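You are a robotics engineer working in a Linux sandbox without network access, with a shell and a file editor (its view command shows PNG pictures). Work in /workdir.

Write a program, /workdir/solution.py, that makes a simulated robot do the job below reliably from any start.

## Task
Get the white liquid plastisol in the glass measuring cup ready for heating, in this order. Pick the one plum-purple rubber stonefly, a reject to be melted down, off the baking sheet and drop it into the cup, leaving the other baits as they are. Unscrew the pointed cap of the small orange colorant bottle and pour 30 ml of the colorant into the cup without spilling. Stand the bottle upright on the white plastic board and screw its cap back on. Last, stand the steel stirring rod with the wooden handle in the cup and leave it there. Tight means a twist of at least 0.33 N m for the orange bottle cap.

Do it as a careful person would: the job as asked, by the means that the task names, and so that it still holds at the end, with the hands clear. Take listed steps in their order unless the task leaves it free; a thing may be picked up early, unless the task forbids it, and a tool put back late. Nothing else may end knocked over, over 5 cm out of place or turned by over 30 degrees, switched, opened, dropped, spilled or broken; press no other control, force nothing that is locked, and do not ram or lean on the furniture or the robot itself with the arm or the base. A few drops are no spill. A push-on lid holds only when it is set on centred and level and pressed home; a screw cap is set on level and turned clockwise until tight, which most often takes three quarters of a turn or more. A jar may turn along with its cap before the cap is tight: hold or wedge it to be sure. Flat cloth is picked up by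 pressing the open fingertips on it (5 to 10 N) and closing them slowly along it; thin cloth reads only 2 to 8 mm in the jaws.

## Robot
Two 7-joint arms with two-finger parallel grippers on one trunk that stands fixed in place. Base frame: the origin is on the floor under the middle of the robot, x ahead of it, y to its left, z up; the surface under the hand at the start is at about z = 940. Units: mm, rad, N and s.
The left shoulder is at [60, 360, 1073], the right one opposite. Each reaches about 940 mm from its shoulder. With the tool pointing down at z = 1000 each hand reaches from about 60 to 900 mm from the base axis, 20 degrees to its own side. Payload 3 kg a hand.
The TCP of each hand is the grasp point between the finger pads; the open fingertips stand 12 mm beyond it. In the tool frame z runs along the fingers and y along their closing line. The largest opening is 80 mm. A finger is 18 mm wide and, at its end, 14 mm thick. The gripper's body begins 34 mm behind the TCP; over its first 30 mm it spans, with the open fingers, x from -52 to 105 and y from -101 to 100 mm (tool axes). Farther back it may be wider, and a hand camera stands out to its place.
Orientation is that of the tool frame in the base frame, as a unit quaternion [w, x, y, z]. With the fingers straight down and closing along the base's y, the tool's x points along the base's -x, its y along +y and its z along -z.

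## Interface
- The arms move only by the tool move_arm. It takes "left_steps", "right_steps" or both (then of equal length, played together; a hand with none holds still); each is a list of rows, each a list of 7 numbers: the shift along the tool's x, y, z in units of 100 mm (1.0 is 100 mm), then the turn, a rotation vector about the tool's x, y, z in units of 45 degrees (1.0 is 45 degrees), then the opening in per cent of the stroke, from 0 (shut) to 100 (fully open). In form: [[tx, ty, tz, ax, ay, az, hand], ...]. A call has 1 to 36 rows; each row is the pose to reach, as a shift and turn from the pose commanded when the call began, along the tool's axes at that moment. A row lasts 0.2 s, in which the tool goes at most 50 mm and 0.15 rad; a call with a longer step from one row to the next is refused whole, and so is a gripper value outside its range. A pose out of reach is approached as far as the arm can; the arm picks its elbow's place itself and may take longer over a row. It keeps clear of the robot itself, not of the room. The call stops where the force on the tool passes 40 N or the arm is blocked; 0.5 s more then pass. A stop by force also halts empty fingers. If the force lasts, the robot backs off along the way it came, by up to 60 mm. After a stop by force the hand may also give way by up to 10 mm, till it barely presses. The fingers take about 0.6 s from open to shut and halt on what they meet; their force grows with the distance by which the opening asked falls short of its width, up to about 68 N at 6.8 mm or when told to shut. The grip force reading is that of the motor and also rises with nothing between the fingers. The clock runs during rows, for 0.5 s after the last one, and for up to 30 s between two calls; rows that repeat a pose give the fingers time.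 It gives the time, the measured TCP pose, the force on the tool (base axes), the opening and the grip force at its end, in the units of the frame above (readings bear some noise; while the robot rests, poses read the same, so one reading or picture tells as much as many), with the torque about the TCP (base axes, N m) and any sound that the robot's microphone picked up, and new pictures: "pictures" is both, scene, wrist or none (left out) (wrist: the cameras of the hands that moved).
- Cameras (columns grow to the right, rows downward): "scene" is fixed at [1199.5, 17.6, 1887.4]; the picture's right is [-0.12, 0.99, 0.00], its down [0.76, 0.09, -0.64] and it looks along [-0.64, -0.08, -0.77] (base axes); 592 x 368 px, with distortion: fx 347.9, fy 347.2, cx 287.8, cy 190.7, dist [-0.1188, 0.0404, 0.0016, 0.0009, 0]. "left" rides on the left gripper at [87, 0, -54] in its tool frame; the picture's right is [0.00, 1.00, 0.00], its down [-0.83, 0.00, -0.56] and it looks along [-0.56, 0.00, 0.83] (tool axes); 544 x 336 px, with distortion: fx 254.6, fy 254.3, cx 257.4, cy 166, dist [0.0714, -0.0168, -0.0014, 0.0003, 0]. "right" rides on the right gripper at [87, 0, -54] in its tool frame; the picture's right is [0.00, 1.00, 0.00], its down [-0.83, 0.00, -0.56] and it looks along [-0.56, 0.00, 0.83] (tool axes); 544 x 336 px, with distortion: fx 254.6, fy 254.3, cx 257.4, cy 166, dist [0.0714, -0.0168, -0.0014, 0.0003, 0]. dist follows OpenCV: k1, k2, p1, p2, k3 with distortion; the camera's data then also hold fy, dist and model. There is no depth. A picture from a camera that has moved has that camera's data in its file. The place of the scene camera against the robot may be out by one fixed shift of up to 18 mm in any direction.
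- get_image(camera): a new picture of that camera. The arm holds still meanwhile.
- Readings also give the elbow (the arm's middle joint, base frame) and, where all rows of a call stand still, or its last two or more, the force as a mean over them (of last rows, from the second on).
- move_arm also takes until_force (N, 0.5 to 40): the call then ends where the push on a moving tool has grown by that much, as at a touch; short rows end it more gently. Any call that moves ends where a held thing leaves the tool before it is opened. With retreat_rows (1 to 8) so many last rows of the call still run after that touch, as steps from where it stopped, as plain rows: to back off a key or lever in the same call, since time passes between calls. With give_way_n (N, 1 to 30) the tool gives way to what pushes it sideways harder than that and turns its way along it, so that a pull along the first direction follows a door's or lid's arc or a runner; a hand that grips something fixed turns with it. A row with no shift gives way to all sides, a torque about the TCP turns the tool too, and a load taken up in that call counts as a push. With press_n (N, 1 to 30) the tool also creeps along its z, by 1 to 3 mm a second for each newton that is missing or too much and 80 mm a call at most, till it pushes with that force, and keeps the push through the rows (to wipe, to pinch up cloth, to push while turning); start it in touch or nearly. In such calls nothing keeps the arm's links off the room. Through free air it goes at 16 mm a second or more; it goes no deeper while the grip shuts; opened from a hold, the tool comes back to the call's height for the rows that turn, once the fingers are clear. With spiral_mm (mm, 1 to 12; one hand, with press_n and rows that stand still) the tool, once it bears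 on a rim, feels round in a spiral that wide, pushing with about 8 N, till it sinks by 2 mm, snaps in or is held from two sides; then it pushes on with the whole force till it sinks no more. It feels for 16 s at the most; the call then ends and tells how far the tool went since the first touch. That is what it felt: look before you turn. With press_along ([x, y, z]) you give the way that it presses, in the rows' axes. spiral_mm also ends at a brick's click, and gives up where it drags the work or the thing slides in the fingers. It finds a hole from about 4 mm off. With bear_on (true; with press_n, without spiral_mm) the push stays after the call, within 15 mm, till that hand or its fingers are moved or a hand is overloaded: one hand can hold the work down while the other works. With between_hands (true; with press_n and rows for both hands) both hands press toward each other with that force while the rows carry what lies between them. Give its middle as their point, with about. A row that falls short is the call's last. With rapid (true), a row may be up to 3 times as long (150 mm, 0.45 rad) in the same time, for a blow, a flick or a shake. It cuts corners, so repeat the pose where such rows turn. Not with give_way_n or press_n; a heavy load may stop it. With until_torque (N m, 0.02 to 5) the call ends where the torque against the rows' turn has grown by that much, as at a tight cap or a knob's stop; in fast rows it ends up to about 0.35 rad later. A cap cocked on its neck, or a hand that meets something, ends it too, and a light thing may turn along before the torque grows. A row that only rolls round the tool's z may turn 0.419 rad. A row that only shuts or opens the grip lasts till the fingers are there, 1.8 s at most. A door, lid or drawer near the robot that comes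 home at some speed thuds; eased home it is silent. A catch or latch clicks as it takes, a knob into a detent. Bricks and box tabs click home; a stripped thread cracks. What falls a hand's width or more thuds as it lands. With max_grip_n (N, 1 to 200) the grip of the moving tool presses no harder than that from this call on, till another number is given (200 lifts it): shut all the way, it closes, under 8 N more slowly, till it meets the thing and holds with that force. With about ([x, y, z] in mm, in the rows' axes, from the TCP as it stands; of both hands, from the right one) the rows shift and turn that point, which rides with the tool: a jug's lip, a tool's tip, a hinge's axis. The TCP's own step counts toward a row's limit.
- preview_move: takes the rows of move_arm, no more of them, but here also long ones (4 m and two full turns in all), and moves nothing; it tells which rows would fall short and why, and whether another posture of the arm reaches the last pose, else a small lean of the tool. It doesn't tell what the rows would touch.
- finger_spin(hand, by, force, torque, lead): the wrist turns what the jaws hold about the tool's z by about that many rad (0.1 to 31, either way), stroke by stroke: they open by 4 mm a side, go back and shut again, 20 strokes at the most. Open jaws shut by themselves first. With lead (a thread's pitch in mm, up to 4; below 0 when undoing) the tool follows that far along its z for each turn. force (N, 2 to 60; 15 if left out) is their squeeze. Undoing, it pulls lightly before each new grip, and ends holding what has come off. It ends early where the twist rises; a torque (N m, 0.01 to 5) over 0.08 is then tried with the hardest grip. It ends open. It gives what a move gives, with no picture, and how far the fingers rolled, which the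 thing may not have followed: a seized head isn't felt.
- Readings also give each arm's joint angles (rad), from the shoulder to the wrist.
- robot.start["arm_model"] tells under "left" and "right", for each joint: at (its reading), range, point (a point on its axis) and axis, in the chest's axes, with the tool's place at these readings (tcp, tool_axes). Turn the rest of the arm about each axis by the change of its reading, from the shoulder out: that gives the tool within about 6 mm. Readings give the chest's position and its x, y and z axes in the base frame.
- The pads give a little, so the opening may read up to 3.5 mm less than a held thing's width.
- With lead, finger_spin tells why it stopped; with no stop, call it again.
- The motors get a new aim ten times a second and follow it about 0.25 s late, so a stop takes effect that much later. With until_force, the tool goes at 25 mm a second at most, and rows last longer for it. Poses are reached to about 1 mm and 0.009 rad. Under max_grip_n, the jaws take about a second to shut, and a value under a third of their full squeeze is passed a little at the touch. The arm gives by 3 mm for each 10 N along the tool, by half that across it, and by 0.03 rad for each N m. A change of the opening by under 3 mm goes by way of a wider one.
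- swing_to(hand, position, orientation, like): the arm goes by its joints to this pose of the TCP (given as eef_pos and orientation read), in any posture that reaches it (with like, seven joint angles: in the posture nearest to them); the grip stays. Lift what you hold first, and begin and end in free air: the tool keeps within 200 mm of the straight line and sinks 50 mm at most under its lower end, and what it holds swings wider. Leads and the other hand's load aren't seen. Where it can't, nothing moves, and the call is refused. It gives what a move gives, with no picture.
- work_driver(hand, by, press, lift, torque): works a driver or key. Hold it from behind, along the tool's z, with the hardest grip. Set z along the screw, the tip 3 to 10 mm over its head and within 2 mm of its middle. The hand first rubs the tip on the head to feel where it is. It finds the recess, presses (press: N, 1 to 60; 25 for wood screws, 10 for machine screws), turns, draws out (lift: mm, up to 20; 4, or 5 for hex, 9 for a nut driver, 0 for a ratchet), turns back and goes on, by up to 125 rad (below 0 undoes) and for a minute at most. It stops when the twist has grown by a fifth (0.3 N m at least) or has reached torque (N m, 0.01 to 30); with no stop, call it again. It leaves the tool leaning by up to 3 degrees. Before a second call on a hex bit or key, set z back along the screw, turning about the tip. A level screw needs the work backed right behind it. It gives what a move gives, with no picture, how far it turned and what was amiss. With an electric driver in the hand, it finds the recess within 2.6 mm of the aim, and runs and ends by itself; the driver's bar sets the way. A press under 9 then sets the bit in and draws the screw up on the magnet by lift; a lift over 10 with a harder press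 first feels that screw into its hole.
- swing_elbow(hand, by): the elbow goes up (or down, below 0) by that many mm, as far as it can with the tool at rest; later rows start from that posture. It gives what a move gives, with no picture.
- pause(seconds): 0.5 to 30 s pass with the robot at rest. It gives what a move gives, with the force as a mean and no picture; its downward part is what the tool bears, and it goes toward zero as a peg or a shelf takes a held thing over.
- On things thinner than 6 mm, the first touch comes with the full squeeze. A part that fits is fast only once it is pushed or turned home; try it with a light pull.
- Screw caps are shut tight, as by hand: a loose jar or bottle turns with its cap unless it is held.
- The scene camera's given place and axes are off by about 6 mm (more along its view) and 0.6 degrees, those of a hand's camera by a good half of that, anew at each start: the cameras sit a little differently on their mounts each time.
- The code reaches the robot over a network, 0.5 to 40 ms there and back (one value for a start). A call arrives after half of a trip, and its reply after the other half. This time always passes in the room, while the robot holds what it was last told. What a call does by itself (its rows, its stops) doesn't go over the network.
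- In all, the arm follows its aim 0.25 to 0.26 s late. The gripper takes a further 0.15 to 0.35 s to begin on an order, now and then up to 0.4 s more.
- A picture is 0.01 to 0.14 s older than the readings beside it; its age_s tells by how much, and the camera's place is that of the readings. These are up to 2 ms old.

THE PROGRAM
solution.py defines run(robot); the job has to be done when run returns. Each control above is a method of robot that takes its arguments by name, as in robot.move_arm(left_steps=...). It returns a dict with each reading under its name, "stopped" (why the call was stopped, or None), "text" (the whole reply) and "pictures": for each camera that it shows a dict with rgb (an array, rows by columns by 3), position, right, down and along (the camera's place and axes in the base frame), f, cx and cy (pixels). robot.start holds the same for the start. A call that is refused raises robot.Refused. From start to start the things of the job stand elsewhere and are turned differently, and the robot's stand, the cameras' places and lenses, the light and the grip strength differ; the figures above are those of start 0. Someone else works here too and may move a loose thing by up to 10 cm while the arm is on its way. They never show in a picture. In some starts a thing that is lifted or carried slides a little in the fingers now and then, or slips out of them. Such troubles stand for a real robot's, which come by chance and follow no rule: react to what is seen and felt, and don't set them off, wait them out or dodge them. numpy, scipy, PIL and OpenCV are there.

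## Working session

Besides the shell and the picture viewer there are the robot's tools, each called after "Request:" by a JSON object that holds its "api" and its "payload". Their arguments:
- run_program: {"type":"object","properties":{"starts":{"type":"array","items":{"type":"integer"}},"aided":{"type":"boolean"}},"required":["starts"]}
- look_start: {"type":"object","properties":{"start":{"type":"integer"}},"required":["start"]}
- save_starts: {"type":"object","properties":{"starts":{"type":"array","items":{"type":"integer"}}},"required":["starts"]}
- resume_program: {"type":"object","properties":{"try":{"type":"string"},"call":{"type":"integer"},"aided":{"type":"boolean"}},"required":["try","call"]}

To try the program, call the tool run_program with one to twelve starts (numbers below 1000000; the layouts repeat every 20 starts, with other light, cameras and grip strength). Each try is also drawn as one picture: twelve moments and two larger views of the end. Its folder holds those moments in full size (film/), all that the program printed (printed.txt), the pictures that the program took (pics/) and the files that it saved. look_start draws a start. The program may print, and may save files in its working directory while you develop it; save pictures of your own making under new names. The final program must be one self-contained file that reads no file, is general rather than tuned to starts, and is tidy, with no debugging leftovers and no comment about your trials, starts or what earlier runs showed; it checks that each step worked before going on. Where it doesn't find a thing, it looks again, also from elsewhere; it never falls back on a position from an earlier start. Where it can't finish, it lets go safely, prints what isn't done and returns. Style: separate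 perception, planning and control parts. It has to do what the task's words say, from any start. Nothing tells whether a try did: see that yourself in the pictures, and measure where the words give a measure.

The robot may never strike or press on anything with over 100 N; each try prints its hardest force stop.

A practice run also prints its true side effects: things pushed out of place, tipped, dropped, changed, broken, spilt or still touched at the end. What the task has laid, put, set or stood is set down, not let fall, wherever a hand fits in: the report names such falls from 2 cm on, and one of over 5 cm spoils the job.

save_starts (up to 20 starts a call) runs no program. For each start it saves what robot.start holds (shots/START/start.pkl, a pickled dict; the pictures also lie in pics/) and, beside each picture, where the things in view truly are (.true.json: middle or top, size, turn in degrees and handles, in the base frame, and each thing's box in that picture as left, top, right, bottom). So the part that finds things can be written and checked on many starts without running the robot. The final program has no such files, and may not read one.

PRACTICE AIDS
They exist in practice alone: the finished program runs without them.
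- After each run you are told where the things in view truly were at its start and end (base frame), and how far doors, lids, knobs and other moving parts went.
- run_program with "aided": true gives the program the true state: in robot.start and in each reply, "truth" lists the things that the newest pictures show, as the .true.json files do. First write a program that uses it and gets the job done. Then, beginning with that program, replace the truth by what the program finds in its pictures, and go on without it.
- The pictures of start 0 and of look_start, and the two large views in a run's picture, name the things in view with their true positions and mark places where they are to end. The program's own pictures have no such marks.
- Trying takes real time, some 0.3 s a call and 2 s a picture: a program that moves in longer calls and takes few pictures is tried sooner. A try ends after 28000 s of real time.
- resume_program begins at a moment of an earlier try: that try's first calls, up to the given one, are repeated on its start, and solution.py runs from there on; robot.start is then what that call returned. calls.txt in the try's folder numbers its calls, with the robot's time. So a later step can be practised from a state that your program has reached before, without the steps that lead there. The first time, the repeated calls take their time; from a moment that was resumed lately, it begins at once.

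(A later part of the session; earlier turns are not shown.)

```bash
cd /workdir; cat src/p1_see.py
```

```text
# ======================================== Perception ========================================

class View:
    """A picture of a hand camera with its geometry and its colour measures."""

    def __init__(self, picture, finger_gap, mount_error):
        u, _, v = np.linalg.svd(np.column_stack([picture["right"], picture["down"], picture["along"]]))
        self.given_place = np.array(picture["position"], float), u @ v
        self.correct(mount_error)
        self.matrix = np.array([[picture["f"], 0, picture["cx"]], [0, picture["fy"], picture["cy"]], [0, 0, 1.0]])
        self.distortion = np.array(picture["dist"], float)
        rgb = cv2.GaussianBlur(np.asarray(picture["rgb"], np.float32), (0, 0), 0.6)
        self.rgb = rgb / self._colour_cast(rgb)
        self.fingers = self._finger_mask(finger_gap)
        red, green, blue = np.moveaxis(self.rgb, 2, 0)
        top = self.rgb.max(axis=2)
        self.light = np.log(self.rgb.mean(axis=2) + 8)
        self.white = np.log(self.rgb.min(axis=2) + 8)
        self.saturation = (top - self.rgb.min(axis=2)) / (top + 6)
        self.redness = (red - green) / (red + 6)
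        self.blueness = (blue - green) / (top + 6)
        self.yellowness = (2 * green - red - blue) / (top + 6)

    def correct(self, mount_error):
        """Allow for the shift and turn of the camera on its mount, both in the camera's axes."""
        origin, axes = self.given_place
        self.origin, self.axes = origin + axes @ mount_error[:3], axes @ turned(mount_error[3:])

    @staticmethod
    def _colour_cast(rgb):
        top, low = rgb.max(axis=2), rgb.min(axis=2)
        grey = rgb[(low > 0.72 * top) & (top > 40) & (top < 245)]
        if len(grey) < 2000:
            return np.ones(3, np.float32)
        return np.median(grey / grey.mean(axis=1, keepdims=True), axis=0)

    def _finger_mask(self, gap):
        mask = np.zeros(self.rgb.shape[:2], np.uint8)
        for side in (-1, 1):
            sections = [[(x, side * (gap / 2 + y), z) for x in (-13, 13) for y in span]
                        for z, span in ((14, (-4, 19)), (-12, (-4, 21)), (-30, (0, 30)), (-45, (4, 32)))]
            for near, far in zip(sections, sections[1:]):
                corners = self._pixels((np.array(near + far) - CAMERA_IN_TOOL) @ CAMERA_AXES_IN_TOOL)
                cv2.fillConvexPoly(mask, cv2.convexHull(corners.astype(np.int32)), 1)
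        return mask.astype(bool)

    def _pixels(self, local):
        depth = np.maximum(local[..., 2], 1e-3)
        x, y = local[..., 0] / depth, local[..., 1] / depth
        k1, k2, p1, p2 = self.distortion[:4]
        r2 = np.minimum(x * x + y * y, 2.5)
        gain = 1 + k1 * r2 + k2 * r2 * r2
        xd = x * gain + 2 * p1 * x * y + p2 * (r2 + 2 * x * x)
        yd = y * gain + 2 * p2 * x * y + p1 * (r2 + 2 * y * y)
        pixels = np.stack([xd, yd], axis=-1) * np.diag(self.matrix)[:2] + self.matrix[:2, 2]
        return np.where((x * x + y * y < 6)[..., None], pixels, -1000.0)

    def project(self, points):
        return self._pixels((np.asarray(points, float) - self.origin) @ self.axes)

    def rays(self, pixels):
        flat = cv2.undistortPoints(np.asarray(pixels, float).reshape(-1, 1, 2), self.matrix, self.distortion)
        rays = np.c_[flat.reshape(-1, 2), np.ones(len(flat))] @ self.axes.T
        return rays / np.linalg.norm(rays, axis=1, keepdims=True)

    def on_level(self, pixels, z):
        rays = self.rays(pixels)
        return self.origin + rays * ((z - self.origin[2]) / np.minimum(rays[:, 2:], -1e-3))

    def sample(self, measure, points):
        """The measure at a 2-D array of points in space; NaN where they are not seen."""
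        pixels = self.project(points).astype(np.float32)
        image = np.where(self.fingers, np.nan, measure).astype(np.float32)
        return cv2.remap(image, pixels[..., 0], pixels[..., 1], cv2.INTER_LINEAR,
                         borderMode=cv2.BORDER_CONSTANT, borderValue=np.nan)

    def middle(self, z):
        """The point on the level z that the camera looks at."""
        return self.on_level([self.matrix[:2, 2]], z)[0]

    def middle_of(self, mask, z):
        """The point on the level z that lies behind the middle of the mask."""
        return self.on_level([np.argwhere(mask).mean(axis=0)[::-1]], z)[0]


def find_mount_error(views):
    """How a camera sits on its mount, from features that several of its views share; None if they are too few."""
    sift, features = cv2.SIFT_create(contrastThreshold=0.008, enable_precise_upscale=True), []
    for view in views:
        grey = np.clip(view.rgb.mean(axis=2), 0, 255).astype(np.uint8)
        features.append(sift.detectAndCompute(grey, (~view.fingers).astype(np.uint8)))
    pairs = []
    for (a, (points_a, looks_a)), (b, (points_b, looks_b)) in combinations(zip(views, features), 2):
        matches = [best for best, second in cv2.BFMatcher().knnMatch(looks_a, looks_b, k=2)
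                   if best.distance < 0.8 * second.distance]
        if matches:
            pairs.append((a, np.array([points_a[m.queryIdx].pt for m in matches]),
                          b, np.array([points_b[m.trainIdx].pt for m in matches])))

    def meet(error):
        """For each match: by how much its rays miss each other (about pixels), their meeting's height, their angle."""
        for view in views:
            view.correct(error)
        found = []
        for a, pixels_a, b, pixels_b in pairs:
            ray_a, ray_b, base = a.rays(pixels_a), b.rays(pixels_b), b.origin - a.origin
            normal = np.cross(ray_a, ray_b)
            sine = np.linalg.norm(normal, axis=1) + 1e-9
            distance = np.sum(np.cross(base, ray_b) * normal, axis=1) / sine ** 2
            found.append([normal @ base / sine / np.maximum(distance, 150) * a.matrix[0, 0],
                          a.origin[2] + distance * ray_a[:, 2] - TABLE_Z, sine])
        return np.concatenate(found, axis=1)

    error = np.zeros(6)
    wood = np.concatenate([a.saturation[tuple(pixels.astype(int).T[::-1])] > 0.3 for a, pixels, _, _ in pairs])
    for miss_limit, height_limit, softness in ((20.0, 0.0, 3.0), (4.0, 8.0, 1.0), (2.0, 5.0, 0.6), (1.5, 4.0, 0.4)):
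        miss, height, sine = meet(error)
        kept = (np.abs(miss) < miss_limit) & (np.abs(height) < 1000) & (sine > 0.08)
        levels = np.arange(-50.0, 50.0)
        table = levels[np.exp(-((height[kept & wood] - levels[:, None]) / 4) ** 2).sum(axis=1).argmax()]
        on_table = kept & wood & (np.abs(height - table) < height_limit)

        def residuals(values):
            miss, height, sine = meet(values)
            return np.r_[miss[kept], 0.6 * (height * sine)[on_table], 0.3 * values / ([4.0] * 3 + [0.007] * 3)]

        error = least_squares(residuals, error, loss="cauchy", f_scale=softness, x_scale=[1] * 3 + [0.003] * 3).x
    meet(error)
    return error if kept.sum() >= 40 and on_table.sum() >= 10 else None


def level_grid(centre, reach, step, yaw=0.0):
    """A square of points round centre; the second index runs along yaw."""
    ticks = np.arange(-round(reach / step), round(reach / step) + 1) * step
    return centre + ticks[None, :, None] * heading(yaw) + ticks[:, None, None] * heading(yaw + np.pi / 2)


def evidence(contrast, full):
    """A contrast as a number from 0 (none, or not seen) to 1 (full)."""
    return np.clip(np.nan_to_num(contrast) / full, 0, 1)


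def ring_score(view, measure, centre, reach, step, radii, contrast):
    """For each point of the grid, the mean over the circle of contrast(measure at each of radii)."""
    margin, size = int(max(radii) / step) + 2, 2 * round(reach / step) + 1
    plan = view.sample(measure, level_grid(centre, (size // 2 + margin) * step, step))
    angles = np.linspace(0, 2 * np.pi, 60, endpoint=False)
    total = np.zeros((size, size))
    for angle in angles:
        corners = [np.round(margin + radius / step * heading(angle)).astype(int) for radius in radii]
        total += contrast(*[plan[j:j + size, i:i + size] for i, j, _ in corners])
    return total / len(angles)


def best_on_grid(score, centre, reach):
    """Coarse-to-fine search for the greatest score(centre, reach, step): (point, its score)."""
    for step in (2.0, 0.5):
        scores = ndimage.gaussian_filter(score(centre, reach, step), 1.0 / step)
        index = np.unravel_index(scores.argmax(), scores.shape)
        centre, reach = level_grid(centre, reach, step)[index], 5.0
    return centre, float(scores[index])


def find_cup(view, near=None, reach=400.0):
    """The cup's axis by its dark rim and its pale liquid: (point on the table, score up to 2)."""
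    def score(centre, half, step):
        rim = ring_score(view, view.light, at_height(centre, TABLE_Z + CUP_HEIGHT), half, step,
                         CUP_RIM_RADIUS + np.array([-6, 0, 5]),
                         lambda inner, ring, outer: evidence(np.minimum(inner, outer) - ring, 0.4))
        liquid = ring_score(view, view.white, at_height(centre, TABLE_Z + LIQUID_HEIGHT), half, step,
                            LIQUID_RADIUS + np.array([-6, 6]), lambda inner, outer: evidence(inner - outer, 0.5))
        return rim + liquid

    return best_on_grid(score, at_height(view.middle(TABLE_Z) if near is None else near, TABLE_Z), reach)


def clear_cup(view, *where):
    """The cup's axis if the view shows it clearly, else None."""
    axis, quality = find_cup(view, *where)
    return axis if quality > 0.9 else None


def shows_cup_at(view, axis):
    """Whether a close view shows the cup where it is thought to be."""
    seen, quality = find_cup(view, axis, 130.0)
    return quality > 0.55 and apart(seen, axis) < 10


def find_cup_handle(view, axis):
    """The bearing of the cup's handle, which lies opposite the spout, in a view from above."""
    rim = at_height(axis, TABLE_Z + CUP_HEIGHT)
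    angles = deg(np.arange(0, 360, 2.0))

    def light(offsets, radii, drop=0.0):
        around = angles[:, None] + offsets
        return view.sample(view.light, rim + np.stack(
            [radii * np.cos(around), radii * np.sin(around), np.full(around.shape, -drop)], axis=-1))

    def dark_line(offsets, radii, width):
        sides = np.minimum(light(offsets, radii - width), light(offsets, radii + width))
        return evidence(sides - light(offsets, radii), 0.3).mean(axis=1)

    lip = deg(np.arange(-14, 15, 2.0))
    lip_radii = 64.5 - 7.5 * (np.abs(lip) / deg(14)) ** 1.4
    spout = np.max([dark_line(lip + np.pi, lip_radii + shift, 2.0) for shift in (-1, 0, 1)], axis=0)
    spout -= dark_line(lip + np.pi, np.full(len(lip), CUP_RIM_RADIUS), 5.5)
    radii = np.arange(60.0, 92.0, 2.0)
    strips = np.array([light(offset / radii, radii, 10.0) for offset in np.arange(-6.0, 6.1, 1.5)])
    handle = evidence(np.abs(np.diff(strips, axis=0)), 0.2).mean(axis=(0, 2))
    return float(angles[ndimage.gaussian_filter1d(spout + handle, 1.5, mode="wrap").argmax()])


def find_level(view, cup):
    """The height of the liquid's near edge at many places along the cup's wall, in a view from the side."""
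    heights = np.arange(20, 65, 0.1)
    sides = np.array([heading(bearing(view.origin - cup) + angle) for angle in deg(np.arange(-50, 51, 2))])
    radii = LIQUID_RADIUS + CUP_TAPER * (heights - LIQUID_HEIGHT)
    green = view.sample(view.rgb[..., 1], cup + heights[:, None] * UP + radii[:, None] * sides[:, None])
    slope = np.clip(np.nan_to_num(ndimage.gaussian_filter1d(green, 6, axis=1, order=1)), 0, None)
    near_edge = np.abs(heights - heights[slope.mean(axis=0).argmax()]) < 2.5
    return heights[(slope * near_edge).argmax(axis=1)]


def added_volume(before, after):
    """The ml between two levels, or None.

    A scale mark on the liquid's edge seems to lift it, so the lowest rise that many places share counts.
    """
    rises = np.sort(after - before)
    shared = rises[5:-5][(rises[10:] - rises[:-10] < 0.45) & (rises[5:-5] > 2.5)]
    return float(rises[np.abs(rises - shared[0] - 0.1) < 0.55].mean() * ML_PER_MM) if len(shared) else None


def find_tub(view):
    """The axis of the bait tub by the white ring of its lid, or None."""
    def score(centre, half, step):
        return ring_score(view, view.white, centre, half, step, (40, 52, 63),
                          lambda inner, ring, outer: evidence(ring - np.maximum(inner, outer), 0.3))

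    axis, quality = best_on_grid(score, view.middle(TABLE_Z + TUB_HEIGHT), 300.0)
    return at_height(axis, TABLE_Z) if quality > 0.45 else None


@dataclass
class Lying:
    """A thing that lies flat: a point of it and the direction in which it points."""
    point: np.ndarray
    yaw: float


def find_board(view):
    """The middle and the long direction of the white board, or None if it is not wholly in view."""
    step = 2.0
    grid = level_grid(view.middle(TABLE_Z + BOARD_HEIGHT), 450.0, step)
    white = view.sample(view.white, grid)
    bright = (white > np.nanpercentile(white, 96) - 0.35) & (view.sample(view.saturation, grid) < 0.2)
    labels, count = ndimage.label(ndimage.binary_opening(bright, iterations=3))
    for label in range(1, count + 1):
        points = grid[labels == label][:, :2].astype(np.float32)
        centre, sides, angle = cv2.minAreaRect(points)
        if abs(min(sides) - BOARD_WIDTH) < 20 and 260 < max(sides) < 420 and len(points) * step ** 2 > 50000:
            return Lying(at_height(points.mean(axis=0), TABLE_Z + BOARD_HEIGHT),
                         deg(angle + (90 if sides[1] > sides[0] else 0)))
    return None


def plum_pixels(view):
    return (view.redness > 0.3) & (view.blueness > 0.03) & (view.rgb[..., 0] > 1.15 * view.rgb[..., 2])


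def shows_fly_in_fingers(view):
    """Whether there is a plum patch between the pads, at the foot of the picture."""
    column, row = view.matrix[:2, 2].astype(int)
    return plum_pixels(view)[row + 60:, column - 30:column + 30].sum() > 120


def find_fly(view, cup):
    """The thick part and the direction of the plum stonefly, or None. The cup's red print is left out."""
    plum = plum_pixels(view) & ~view.fingers
    outline = view.project([cup + 62 * heading(a) + z * UP for a in np.arange(0, 6.3, 0.3) for z in (0, CUP_HEIGHT)])
    outline = outline[outline[:, 0] > -1000]
    if len(outline) > 2:
        plum &= cv2.fillConvexPoly(np.zeros(plum.shape, np.uint8), cv2.convexHull(outline.astype(np.int32)), 1) == 0
    labels, count = ndimage.label(ndimage.binary_dilation(plum, iterations=2))
    best, most = None, 0.0
    for label in range(1, count + 1):
        pixels = np.argwhere(plum & (labels == label))[:, ::-1]
        if len(pixels) < 10:
            continue
        points = view.on_level(pixels, TABLE_Z + FLY_HEIGHT)
        centre = points.mean(axis=0)
        spreads, directions = np.linalg.eigh(np.cov(points[:, :2].T))
        area = len(pixels) * (np.linalg.norm(centre - view.origin) / view.matrix[0, 0]) ** 2
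        strength = area * view.blueness[pixels[:, 1], pixels[:, 0]].mean()
        if 3.5 < np.sqrt(spreads[1]) < 18 and 40 < area < 600 and strength > most:
            best, most = Lying(centre, bearing(directions[:, 1])), strength
    return best


def find_clutter(view, fly):
    """Points of other small things that lie round the fly."""
    grid = level_grid(fly.point, 60.0, 1.0, fly.yaw)
    light = view.sample(view.light, grid)
    seen = np.isfinite(light)
    light = np.where(seen, light, np.nanmedian(light))
    odd = np.abs(light - ndimage.median_filter(light, 21)) > 0.25
    odd = ndimage.binary_opening(odd & ndimage.binary_erosion(seen, iterations=4))
    odd[60 - 11:60 + 12, 60 - 30:60 + 31] = False
    return grid[odd][::4]


def find_free_table(view):
    """A function that tells for points how far the bare wood of the table reaches round them."""
    step, centre = 4.0, view.middle(TABLE_Z)
    grid = level_grid(centre, 400.0, step)
    redness = view.sample(view.redness, grid)
    wood = (view.sample(view.saturation, grid) > 0.22) & (redness > 0.07) & (redness < 0.42)
    reach = ndimage.distance_transform_edt(np.pad(ndimage.binary_closing(wood), 1))[1:-1, 1:-1] * step
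    return lambda points: ndimage.map_coordinates(reach, [(points[..., k] - grid[0, 0, k]) / step for k in (1, 0)], order=1)


def find_rod(view):
    """The rod by its yellowish handle and its grey steel: their joint and the steel's direction, or None."""
    greyness, yellowness = -np.where(view.saturation < 0.62, view.saturation, 0.0), handle_colour(view)

    def search(centre, half, step, yaws):
        def bar(image, width, full, start, end):
            """How well a bright bar of that width runs from start to end (mm ahead of each point)."""
            core = ndimage.uniform_filter1d(np.nan_to_num(image, nan=-1.0), 2 * round(width / 4 / step) + 1, axis=0)
            sides = np.fmax(*[np.roll(image, side * round((width / 2 + 5) / step), axis=0) for side in (-1, 1)])
            along = ndimage.uniform_filter1d(evidence(core - sides, full), round((end - start) / step), axis=1)
            return np.roll(along, -round((start + end) / 2 / step), axis=1)

        best, margin = (None, -np.inf), round(ROD_STEEL / step)
        for yaw in yaws:
            grid = level_grid(centre, half + ROD_STEEL, step, yaw)
            steel = bar(view.sample(greyness, grid), 11, 0.25, 0, ROD_STEEL)
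            handle = bar(view.sample(yellowness, grid + 4 * UP), 18, 0.08, -ROD_HANDLE, 0)
            score, grid = (array[margin:-margin, margin:-margin] for array in (np.sqrt(np.abs(steel * handle)), grid))
            index = np.unravel_index(ndimage.gaussian_filter(score, 1.0).argmax(), score.shape)
            if score[index] > best[1]:
                best = Lying(grid[index], float(yaw)), float(score[index])
        return best

    rod, _ = search(view.middle(TABLE_Z + ROD_AXIS_HEIGHT), 300.0, 3.0, deg(np.arange(-180, 180, 5)))
    rod, quality = search(rod.point, 12.0, 1.0, rod.yaw + deg(np.arange(-4, 4.1, 0.5)))
    return rod if quality > 0.62 else None


def handle_colour(view):
    """Yellowness where the colour could be that of the rod's wooden handle, else 0."""
    return np.where((view.redness > -0.12) & (view.saturation > 0.08) & (view.saturation < 0.62), view.yellowness, 0.0)


def standing_rod_score(view, cup):
    """How well a view from above shows the rod's handle leaning out over the cup's rim, up to 1."""
    yellowness, best = handle_colour(view), 0.0
    lengths = np.linspace(ROD_STEEL + 6, ROD_STEEL + ROD_HANDLE - 6, 20)
    for side, lean, shift in product(deg(np.arange(0, 360, 3)), deg([30, 35, 40]), (-16, -8, 0, 8, 16)):
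        across, axis = heading(side + np.pi / 2), np.sin(lean) * heading(side) + np.cos(lean) * UP
        rest = cup + (CUP_RIM_RADIUS - 6) * heading(side) + shift * across + CUP_HEIGHT * UP
        line = rest + (lengths - (CUP_HEIGHT - CUP_FLOOR) / np.cos(lean))[:, None] * axis
        left, core, right = view.sample(yellowness, line + np.array([-16, 0, 16])[:, None, None] * across)
        best = max(best, evidence(core - np.fmax(left, right), 0.08).mean())
    return float(best)


class Solid:
    """A solid of revolution, given by (radius, height) corners, that can be fitted to its outline in a picture."""
    STEP, MARGIN = 0.25, 30.0

    def __init__(self, corners):
        self.corners = np.array(corners, float)
        self.low, self.high = self.corners[0, 1], self.corners[-1, 1]
        mirrored = np.vstack([self.corners, self.corners[::-1] * [-1, 1]]).astype(np.float32)
        radii = np.arange(0, self.corners[:, 0].max() + self.MARGIN, self.STEP)
        heights = np.arange(self.low - self.MARGIN, self.high + self.MARGIN, self.STEP)
        self.distances = np.array([[-cv2.pointPolygonTest(mirrored, (r, h), True) for h in heights] for r in radii])

    def miss(self, origin, rays, base, axis):
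        """How far each ray passes outside the solid (below 0: how deep inside)."""
        start = origin - base
        rise = rays @ axis
        nearest = (rise * (start @ axis) - rays @ start) / np.maximum(1 - rise ** 2, 0.02)
        along = nearest[:, None] + np.linspace(-14, 14, 57) / np.sqrt(np.maximum(1 - rise ** 2, 0.02))[:, None]
        points = start + along[..., None] * rays[:, None]
        heights = points @ axis
        radii = np.linalg.norm(points - heights[..., None] * axis, axis=2)
        cells = [radii / self.STEP, (heights - self.low + self.MARGIN) / self.STEP]
        return ndimage.map_coordinates(self.distances, cells, order=1, mode="nearest").min(axis=1)

    def silhouette(self, view, base, axis, zoom):
        """The mask of the solid in the view, enlarged by zoom."""
        across = np.linalg.svd(axis[None])[2][1:]
        circle = np.array([heading(a)[:2] for a in np.linspace(0, 2 * np.pi, 48)]) @ across
        rings = view.project(base + self.corners[:, 1, None, None] * axis + self.corners[:, 0, None, None] * circle)
        mask = np.zeros(zoom * np.array(view.light.shape), np.uint8)
        for pair in zip(rings, rings[1:]):
            points = np.vstack(pair)
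            points = points[points[:, 0] > -1000]
            if len(points) > 2:
                cv2.fillConvexPoly(mask, cv2.convexHull(np.round(zoom * points).astype(np.int32)), 1)
        return mask

    def outline(self, view, base, axis):
        """Pixels of the outline that the solid has in the view, and their outward normals."""
        contours = cv2.findContours(self.silhouette(view, base, axis, 2), cv2.RETR_EXTERNAL, cv2.CHAIN_APPROX_NONE)[0]
        if not contours:
            return np.zeros((0, 2)), np.zeros((0, 2))
        pixels = ndimage.gaussian_filter1d(max(contours, key=len)[:, 0] / 2.0, 3, axis=0, mode="wrap")
        normals = (np.roll(pixels, -2, axis=0) - np.roll(pixels, 2, axis=0)) @ [[0, 1], [-1, 0]]
        inside = ((pixels > 3) & (pixels < np.array(view.light.shape[::-1]) - 4)).all(axis=1)
        return pixels[inside][::4], (normals / (np.linalg.norm(normals, axis=1, keepdims=True) + 1e-9))[inside][::4]

    def fit(self, view, pose, spread, searches):
        """Fit the values of pose(values) -> (base, axis), expected within about spread of 0.

        Returns the values and the share of the outline that agrees with the picture.
        """
        values, share = np.zeros(len(spread)), 0.0
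        for search in searches:
            pixels, normals = self.outline(view, *pose(values))
            rays = edge_rays(view, pixels, normals, search)
            if len(rays) < 15:
                return values, 0.0
            scale = view.matrix[0, 0] / np.linalg.norm(pose(values)[0] + self.high * 0.8 * pose(values)[1] - view.origin)
            fit = least_squares(lambda v: np.r_[scale * self.miss(view.origin, rays, *pose(v)), 0.5 * v / spread],
                                values, loss="cauchy", f_scale=search / 6, x_scale=spread, max_nfev=15)
            values, share = fit.x, np.sum(np.abs(fit.fun[:len(rays)]) < 1.2) / len(pixels)
        return values, share


def bottle_colour(view):
    """How much each pixel looks like the bottle's orange or its label's green, from 0 to 1."""
    orange = evidence(view.redness - 0.3, 0.22) * evidence(view.saturation - 0.45, 0.2)
    green = evidence(0.08 - view.redness, 0.15) * evidence(view.saturation - 0.3, 0.2)
    return np.maximum(orange, green)


def edge_rays(view, pixels, normals, search):
    """Rays through the places, within search pixels along the normals, where the bottle's colour ends."""
    offsets = np.arange(-search - 2, search + 2.01, 0.25)
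    lines = (pixels[:, None] + offsets[:, None] * normals[:, None]).astype(np.float32)
    if not len(lines):
        return np.zeros((0, 3))

    def slope(image):
        values = cv2.remap(image.astype(np.float32), lines[..., 0], lines[..., 1], cv2.INTER_LINEAR,
                           borderMode=cv2.BORDER_REPLICATE)
        return ndimage.gaussian_filter1d(values, 3, axis=1, order=1)

    fall = -slope(bottle_colour(view))
    near_fall = np.abs(offsets - offsets[fall.argmax(axis=1), None]) <= 1.5
    edges = lines[np.arange(len(lines)), (np.linalg.norm(slope(view.rgb), axis=2) * near_fall).argmax(axis=1)]
    edges = edges[fall.max(axis=1) > 0.03]
    return view.rays(edges) if len(edges) else np.zeros((0, 3))


CLOSED_BOTTLE = Solid(BODY_OUTLINE + [(MOUTH_RADIUS, 118)] + CAP_OUTLINE)
OPEN_BOTTLE = Solid(BODY_OUTLINE + NECK_OUTLINE)
LOOSE_CAP = Solid(np.array(CAP_OUTLINE) - [0, CAP_OUTLINE[0][1]])


def find_bottle(view, near=None, reach=350.0):
    """The base of the capped bottle where it stands upright, at the height of near or on the table; or None."""
    colour = bottle_colour(view)

    def score(centre, half, step):
        slices = []
        for z, radius in ((8, 20), (25, 20), (100, 18), (108, 12), (125, 11), (140, 3), (152, 2)):
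            plan = np.nan_to_num(view.sample(colour, level_grid(centre + z * UP, half, step)), nan=0.4)
            slices.append(ndimage.uniform_filter(plan, max(1, round(1.7 * radius / step))))
        return np.mean(slices, axis=0)

    guess, quality = best_on_grid(score, view.middle(TABLE_Z) if near is None else near, reach)
    shift, share = CLOSED_BOTTLE.fit(view, lambda v: (guess + [*v, 0], UP), [10.0, 10.0], (6, 3))
    return guess + [*shift, 0] if quality > 0.65 and share > 0.3 else None


def find_in_fingers(view, tool_position, tool_axes, base, axis):
    """The pose (base, axis, share) of the held bottle in the tool's axes, near the given one.

    Between the pads it can slide along them and turn about their closing line.
    """
    def pose(values):
        turn = turned([0, values[2], 0])
        return tool_position + tool_axes @ (turn @ base + [values[0], values[3], values[1]]), tool_axes @ turn @ axis

    found, share = max((OPEN_BOTTLE.fit(view, pose, [8.0, 8.0, 0.1, 3.0], searches)
                        for searches in ((14, 6, 3, 3), (30, 14, 6, 3))), key=lambda fit: fit[1])
    found_base, found_axis = pose(found)
    return (found_base - tool_position) @ tool_axes, found_axis @ tool_axes, share


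def find_standing_bottle(view, near):
    """The base of the open bottle where it stands upright close before the camera, or None."""
    shift, share = max((OPEN_BOTTLE.fit(view, lambda v: (near + v, UP), [6.0, 6.0, 3.0], searches)
                        for searches in ((12, 6, 3), (36, 18, 6, 3))), key=lambda fit: fit[1])
    return near + shift if share > 0.35 else None


@dataclass
class Cap:
    """The loose cap: the point of the surface under its skirt, and the direction of its tip if it lies on its side."""
    point: np.ndarray
    side: float | None

    def base_and_axis(self):
        if self.side is None:
            return self.point, UP
        axis = np.cos(CAP_SLOPE) * heading(self.side) - np.sin(CAP_SLOPE) * UP
        return self.point + (CAP_RADIUS + 1) * UP - 5 * axis, axis


def find_cap(view):
    """The loose cap, by the pose in which it would best cover an orange patch on the board or the table; or None."""
    best, most = None, 0.65
    for orange in ((view.redness > 0.25) & (view.saturation > 0.42), (view.redness > 0.38) & (view.saturation > 0.55)):
        labels, _ = ndimage.label(ndimage.binary_closing(orange) & ~view.fingers)
        for label in np.flatnonzero(np.bincount(labels.ravel())[1:] > 60) + 1:
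            patch = labels == label
            on_board = np.median(view.saturation[ndimage.binary_dilation(patch, iterations=8) & ~patch]) < 0.25
            z = TABLE_Z + on_board * BOARD_HEIGHT
            middle = view.middle_of(patch, z + 10)
            if not 200 < patch.sum() * ((middle - view.origin) @ view.axes[:, 2] / view.matrix[0, 0]) ** 2 < 1200:
                continue
            for side in (None, *deg(np.arange(0, 360, 8))):
                cap = Cap(at_height(middle, z), side)
                for _ in range(3):
                    cover = LOOSE_CAP.silhouette(view, *cap.base_and_axis(), 1) > 0
                    cap.point = cap.point + middle - view.middle_of(cover, z + 10)
                overlap = (cover & patch).sum() / (cover | patch).sum()
                if overlap > most:
                    best, most = cap, overlap
    return best
```

```bash
cd /workdir; cat dev/foot.py; cat dev/build.py; cat dev/xhead.py; cat dev/mc.py; cat dev/ed.py; ls dev runs
```

```text
# ---------------- dev footer ----------------
import time as _time, pickle as _pickle, json as _json, sys as _sys, traceback as _tb
np.set_printoptions(precision=2,suppress=True,linewidth=200)
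_LOG=open('log.txt','w'); _S={'n':0,'t0':_time.time(),'clock':0}
_print=print
def _w(*a): _print('[%d %.0fs %.0f]'%(_S['n'],_S['clock'],_time.time()-_S['t0']),*a,file=_LOG,flush=True)
def print(*a): _w('PRINT',*a); _print(*a)
def _short(x):
    if isinstance(x,(tuple,list)): return [_short(y) for y in x][:5]
    if isinstance(x,np.ndarray) and x.size>7: return 'med %.2f'%np.median(x)
    if isinstance(x,float): return round(float(x),2)
    return x
def _spy(name):
    f=globals()[name]
    def g(*a,**k):
        r=f(*a,**k); _w(' ',name,_short(r)); return r
    globals()[name]=g
for _n in 'find_mount_error find_cup find_cup_handle find_level added_volume find_tub find_board find_fly shows_fly_in_fingers find_rod standing_rod_score find_bottle find_in_fingers find_standing_bottle plan_stand plan_gauge clearest_rod_grip plan_rod_place'.split(): _spy(_n)
_feel,_grip,_spin,_fit=Hand.feel,Hand.grip,Hand.spin,Solid.fit
def _f(self,*p,**k):
    r=_feel(self,*p,**k); _w('  feel',self.side,r,self.position,'to end',self.position-p[-1].position,'F',self.read('contact_force')); return r
def _g(self,*a):
    r=_grip(self,*a); _w('  grip',self.side,a,r); return r
def _s(self,*a):
    r=_spin(self,*a); _w('  spin',a,r[1],self.position,self.gap); return r
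Hand.feel,Hand.grip,Hand.spin=_f,_g,_s
_WEIGH=0
_leave=Job.leave_gauge
def _l(self):
    if _WEIGH:
        ws=[-1000*self.rig.call('pause',seconds=30)['left_mean force'][2] for _ in range(_WEIGH)]; _w('W',np.array(ws),'ml %.1f'%((1087-np.mean(ws))/9.81))
    _leave(self)
Job.leave_gauge=_l
_SHORT={'plum stonefly':'fly','orange colorant bottle':'bottle','orange bottle cap':'cap','stirring rod':'rod','measuring cup':'cup'}
_call=Rig.call
def _logged(self,control,**k):
    r=_call(self,control,**k); _S['n']+=1; _S['clock']=r.get('clock',_S['clock'])
    extra=[l for l in r['text'].split('\n') if l and not l.startswith(('left_','right_','chest','clock','left joints','right joints','stops so far','hardest press'))]
    if extra and control!='get_image': _w('  !',control,[e[:150] for e in extra])
    if abs(r.get('left_elbow',[0,0])[1])>480: _w('  elbow',control,r['left_elbow'])
    if control=='get_image':
        side=k['camera']; out=[]
        for t in r.get('truth',[]):
            if t['name'] in _SHORT:
                c=np.array(t['centre']); s='%s %s y%d t%d'%(_SHORT[t['name']],c.astype(int),t['yaw'],t['tilt'])
                for h in ('left','right'):
                    p=np.array(self.reading[h+'_eef_pos']); R=Rotation.from_quat(np.roll(self.reading[h+'_orientation'],-1)).as_matrix()
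                    if np.linalg.norm(c-p)<110 and t['name']!='measuring cup': s+=' %s%s'%(h[0],((c-p)@R).round(1))
                out.append(s)
        _w('  pic',side,'gap',self.reading[side+'_finger_gap'],' | '.join(out))
    return r
Rig.call=_logged
def _state(job):
    d={k:v for k,v in job.__dict__.items() if k not in('rig','left','right')}
    return _pickle.dumps((_plain(d),{h.side:(h.mount_error,h.opening,h.near_yaw,_plain(h.rest)) for h in (job.left,job.right)},{k:v for k,v in job.rig.reading.items() if k not in('pictures','truth')},_S['n']))
def _plain(x):
    if isinstance(x,dict): return {k:_plain(v) for k,v in x.items() if k!='survey_views'}
    if hasattr(x,'__dataclass_fields__'): return ('__dc',type(x).__name__,_plain(x.__dict__))
    return x
def _unplain(x):
    if isinstance(x,dict): return {k:_unplain(v) for k,v in x.items()}
    if isinstance(x,tuple) and len(x)==3 and isinstance(x[0],str) and x[0]=='__dc': return globals()[x[1]](**_unplain(x[2]))
    return x
_NAMES=['survey','drop_fly','open_bottle','pour','stand_bottle','close_bottle','stand_rod']
_RESUME=None; _ONLY=None
exec(open('/workdir/dev/conf.py').read())
def _wrap(name):
    f=getattr(Job,name)
    def g(self):
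        if _RESUME and _NAMES.index(name)<_NAMES.index(_RESUME[1]): return
        if _ONLY and name not in _ONLY: return
        _w('=== step',name); open('state_%s.pkl'%name,'wb').write(_state(self))
        try: f(self)
        except Setback: raise
        except Exception: _w(_tb.format_exc()); raise
    setattr(Job,name,g)
for _n in _NAMES: _wrap(_n)
if _RESUME:
    _init=Job.__init__
    def _resumed(self,robot):
        d,hands,reading,n=_pickle.load(open('/workdir/runs/%s/state_%s.pkl'%_RESUME,'rb'))
        class R:
            start={**reading,**robot.start}; Refused=robot.Refused
            def __getattr__(s,k): return getattr(robot,k)
        _init(self,R()); self.__dict__.update(_unplain(d)); _S['n']=n
        for h in (self.left,self.right): h.mount_error,h.opening,h.near_yaw,r=hands[h.side]; h.rest=_unplain(r)
    Job.__init__=_resumed
import glob,sys
src=''.join(open(f).read() for f in sorted(glob.glob('/workdir/src/p[0-9]_*.py')))
open('/workdir/dev/sol.py','w').write(src)
if len(sys.argv)>1:
    open('/workdir/solution.py','w').write(src+(open(sys.argv[1]).read() if sys.argv[1]!='clean' else ''))
import sys, pickle, numpy as np
exec(open('/workdir/dev/sol.py').read())
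np.set_printoptions(precision=1,suppress=True,linewidth=200)
def _unplain(x):
    if isinstance(x,dict): return {k:_unplain(v) for k,v in x.items()}
    if isinstance(x,tuple) and len(x)==3 and isinstance(x[0],str) and x[0]=='__dc': return globals()[x[1]](**_unplain(x[2]))
    return x
def resumed(robot,run,step):
    d,hands,reading,n=pickle.load(open('/workdir/runs/%s/state_%s.pkl'%(run,step),'rb'))
    class R:
        start={**reading,**robot.start}; Refused=robot.Refused
        def __getattr__(s,k): return getattr(robot,k)
    job=Job(R()); job.__dict__.update(_unplain(d))
    for h in (job.left,job.right): h.mount_error,h.opening,h.near_yaw,r=hands[h.side]; h.rest=_unplain(r)
    return job
def truth(job,name):
    return next((t for t in job.rig.reading.get('truth',[]) if t['name']==name),None)
import sys; sys.path.insert(0,'/workdir/dev')
import sol,numpy as np,time,itertools
from sol import *
from data import *
np.set_printoptions(precision=0,suppress=True)
rng=np.random.default_rng(int(sys.argv[1]))
st=pickle.load(open(f'/workdir/shots/0/start.pkl','rb')); L=ArmModel(st,'left'); R=ArmModel(st,'right')
A=np.array([u(135),u(45)])
for k in range(int(sys.argv[2])):
    off=np.array([rng.choice([-760,-709,-659]),rng.choice([340,390])])
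    W=lambda p,z=940.:np.r_[(off+np.array(p))@A,z]
    c=[rng.uniform(350,515),rng.uniform(-95,62)]; cup=W(c); h=rng.uniform(0,6.28)
    while True:
        b=[rng.uniform(220,480),rng.uniform(-110,100)]
        if clearance(np.array([[*W(b),22]]),cup_posts(cup,h))>10: break
    bottle=W(b); board=Lying(W([0,0],951.),deg(135)); posts=cup_posts(cup,h)+[post(W([277,220]),57,65)]
    S=plan_stand(L,R,board,posts,(1,-1)); msg=[]
    if S is None: msg.append('NOSTAND')
    else:
        tw,iw=board_directions(L,board); room=stand_room(L,S.pose,S.joints,board,posts)
        if room<12 or S.hand_side<0: msg.append(('stand',int(S.hand_side),round((S.pose.position-board.point)@tw),round((S.pose.position-board.point)@iw),round(room)))
        base,axis=np.array([-57.,0,0]),np.array([1.,0,0]); yaw=L.outward(cup)+S.hand_side*deg(100)
        tp=lambda p:pour_pose(cup,yaw,deg(p),base,axis); j=S.joints; a=S.pose
        for p in [S.pose.at(HANDOVER_Z),tp(20).moved(40*UP),tp(45),tp(60),tp(75),tp(107),tp(75)]:
            for s in np.linspace(0.2,1,5):
                j=None if j is None else L.solve(a.towards(p,s),j)
            a=p
        if j is None: msg.append('NOPOUR')
        else:
            sw=swept_balls(L,[tp(60),tp(75),tp(107)],j,42); g=plan_gauge(R,cup,h,posts,sw)
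            if g is None: msg.append('nogauge')
            if clearance(sw,posts)<8: msg.append(('pourroom',round(clearance(sw,posts))))
        hold=S.pose.at(HANDOVER_Z); offer=Pose(hold.position+74*UP,R.unwound(hold.yaw-np.pi/2,hold.position))
        if not R.reaches([offer]): msg.append('NOOFFER')
    if not R.reaches([Pose(bottle+187*UP,deg(y)) for y in (100,190,100,10)]+[Pose(bottle+131*UP,deg(10))]): msg.append('NOBOTTLE')
    fly=Lying(W([366,311],948.),deg(37))
    if plan_fly_grip(L,fly,posts+[post(bottle,22,161)]) is None: msg.append('NOFLY')
    rod=Lying(W([569,39],948.),deg(45)); g=rod_grip(L,rod,-42,0,-deg(8))
    if plan_rod_entry(L,cup,h,rod,g) is None: msg.append('NOENTRY')
    if msg: print(off,np.array(c),round(np.degrees(h)),np.array(b),cup,msg,flush=True)
def edit(p,pairs):
    p='/workdir/src/'+p; s=open(p).read()
    for a,b in pairs:
        assert s.count(a)==1,(p,a,s.count(a)); s=s.replace(a,b)
    open(p,'w').write(s)
dev:
__pycache__
build.py
clean_v25.py
conf.py
data.py
ed.py
foot.py
k1.py
k10.py
k11.py
k12.py
k13.py
k14.py
k15.py
k16.py
k2.py
k3.py
k4.py
k5.py
k6.py
k7.py
k8.py
k9.py
lg.py
lib0.py
m1.py
m10.py
m2.py
m3.py
m4.py
m5.py
m6.py
m7.py
m8.py
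m9.py
mc.py
mc2.py
mont.py
n1.py
n2.py
n3.py
n4.py
n5.py
n6.py
names.py
o.png
r1.py
r10.py
r11.py
r2.py
r3.py
r4.py
r5.py
r6.py
r7.py
r8.py
r9.py
roddata.py
sol.py
t1.py
t2.py
t3.py
vis0.py
xhead.py

runs:
002_start0
003_start0
004_start0
005_start0
006_start0
007_start0
008_start21
008_start23
008_start25
008_start28
008_start31
008_start33
009_start0
010_start0
011_start22
011_start24
011_start26
011_start27
011_start32
011_start33
012_start0
013_start0
014_start0
015_start101
015_start102
015_start103
015_start104
015_start105
015_start106
015_start108
015_start110
015_start111
015_start112
015_start118
015_start119
016_start118
017_start118
018_start103
018_start104
018_start106
018_start107
018_start109
018_start111
018_start112
018_start113
018_start114
018_start115
018_start116
018_start117
019_start103
020_start103
021_start104
021_start106
021_start107
021_start109
021_start110
021_start111
021_start112
021_start113
021_start114
021_start115
021_start116
021_start117
022_start112
022_start113
022_start114
023_start120
023_start123
023_start124
024_start141
024_start142
024_start143
024_start145
024_start146
024_start147
024_start148
024_start151
024_start152
024_start154
024_start158
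024_start159
025_start200
025_start203
025_start204
025_start205
025_start207
025_start209
025_start210
025_start213
025_start215
025_start216
025_start217
025_start219
026_start200
027_start200
028_start200
028_start203
028_start204
028_start205
028_start207
028_start209
028_start210
028_start213
028_start215
028_start216
028_start217
028_start219
029_start219
030_start213
031_start213
```

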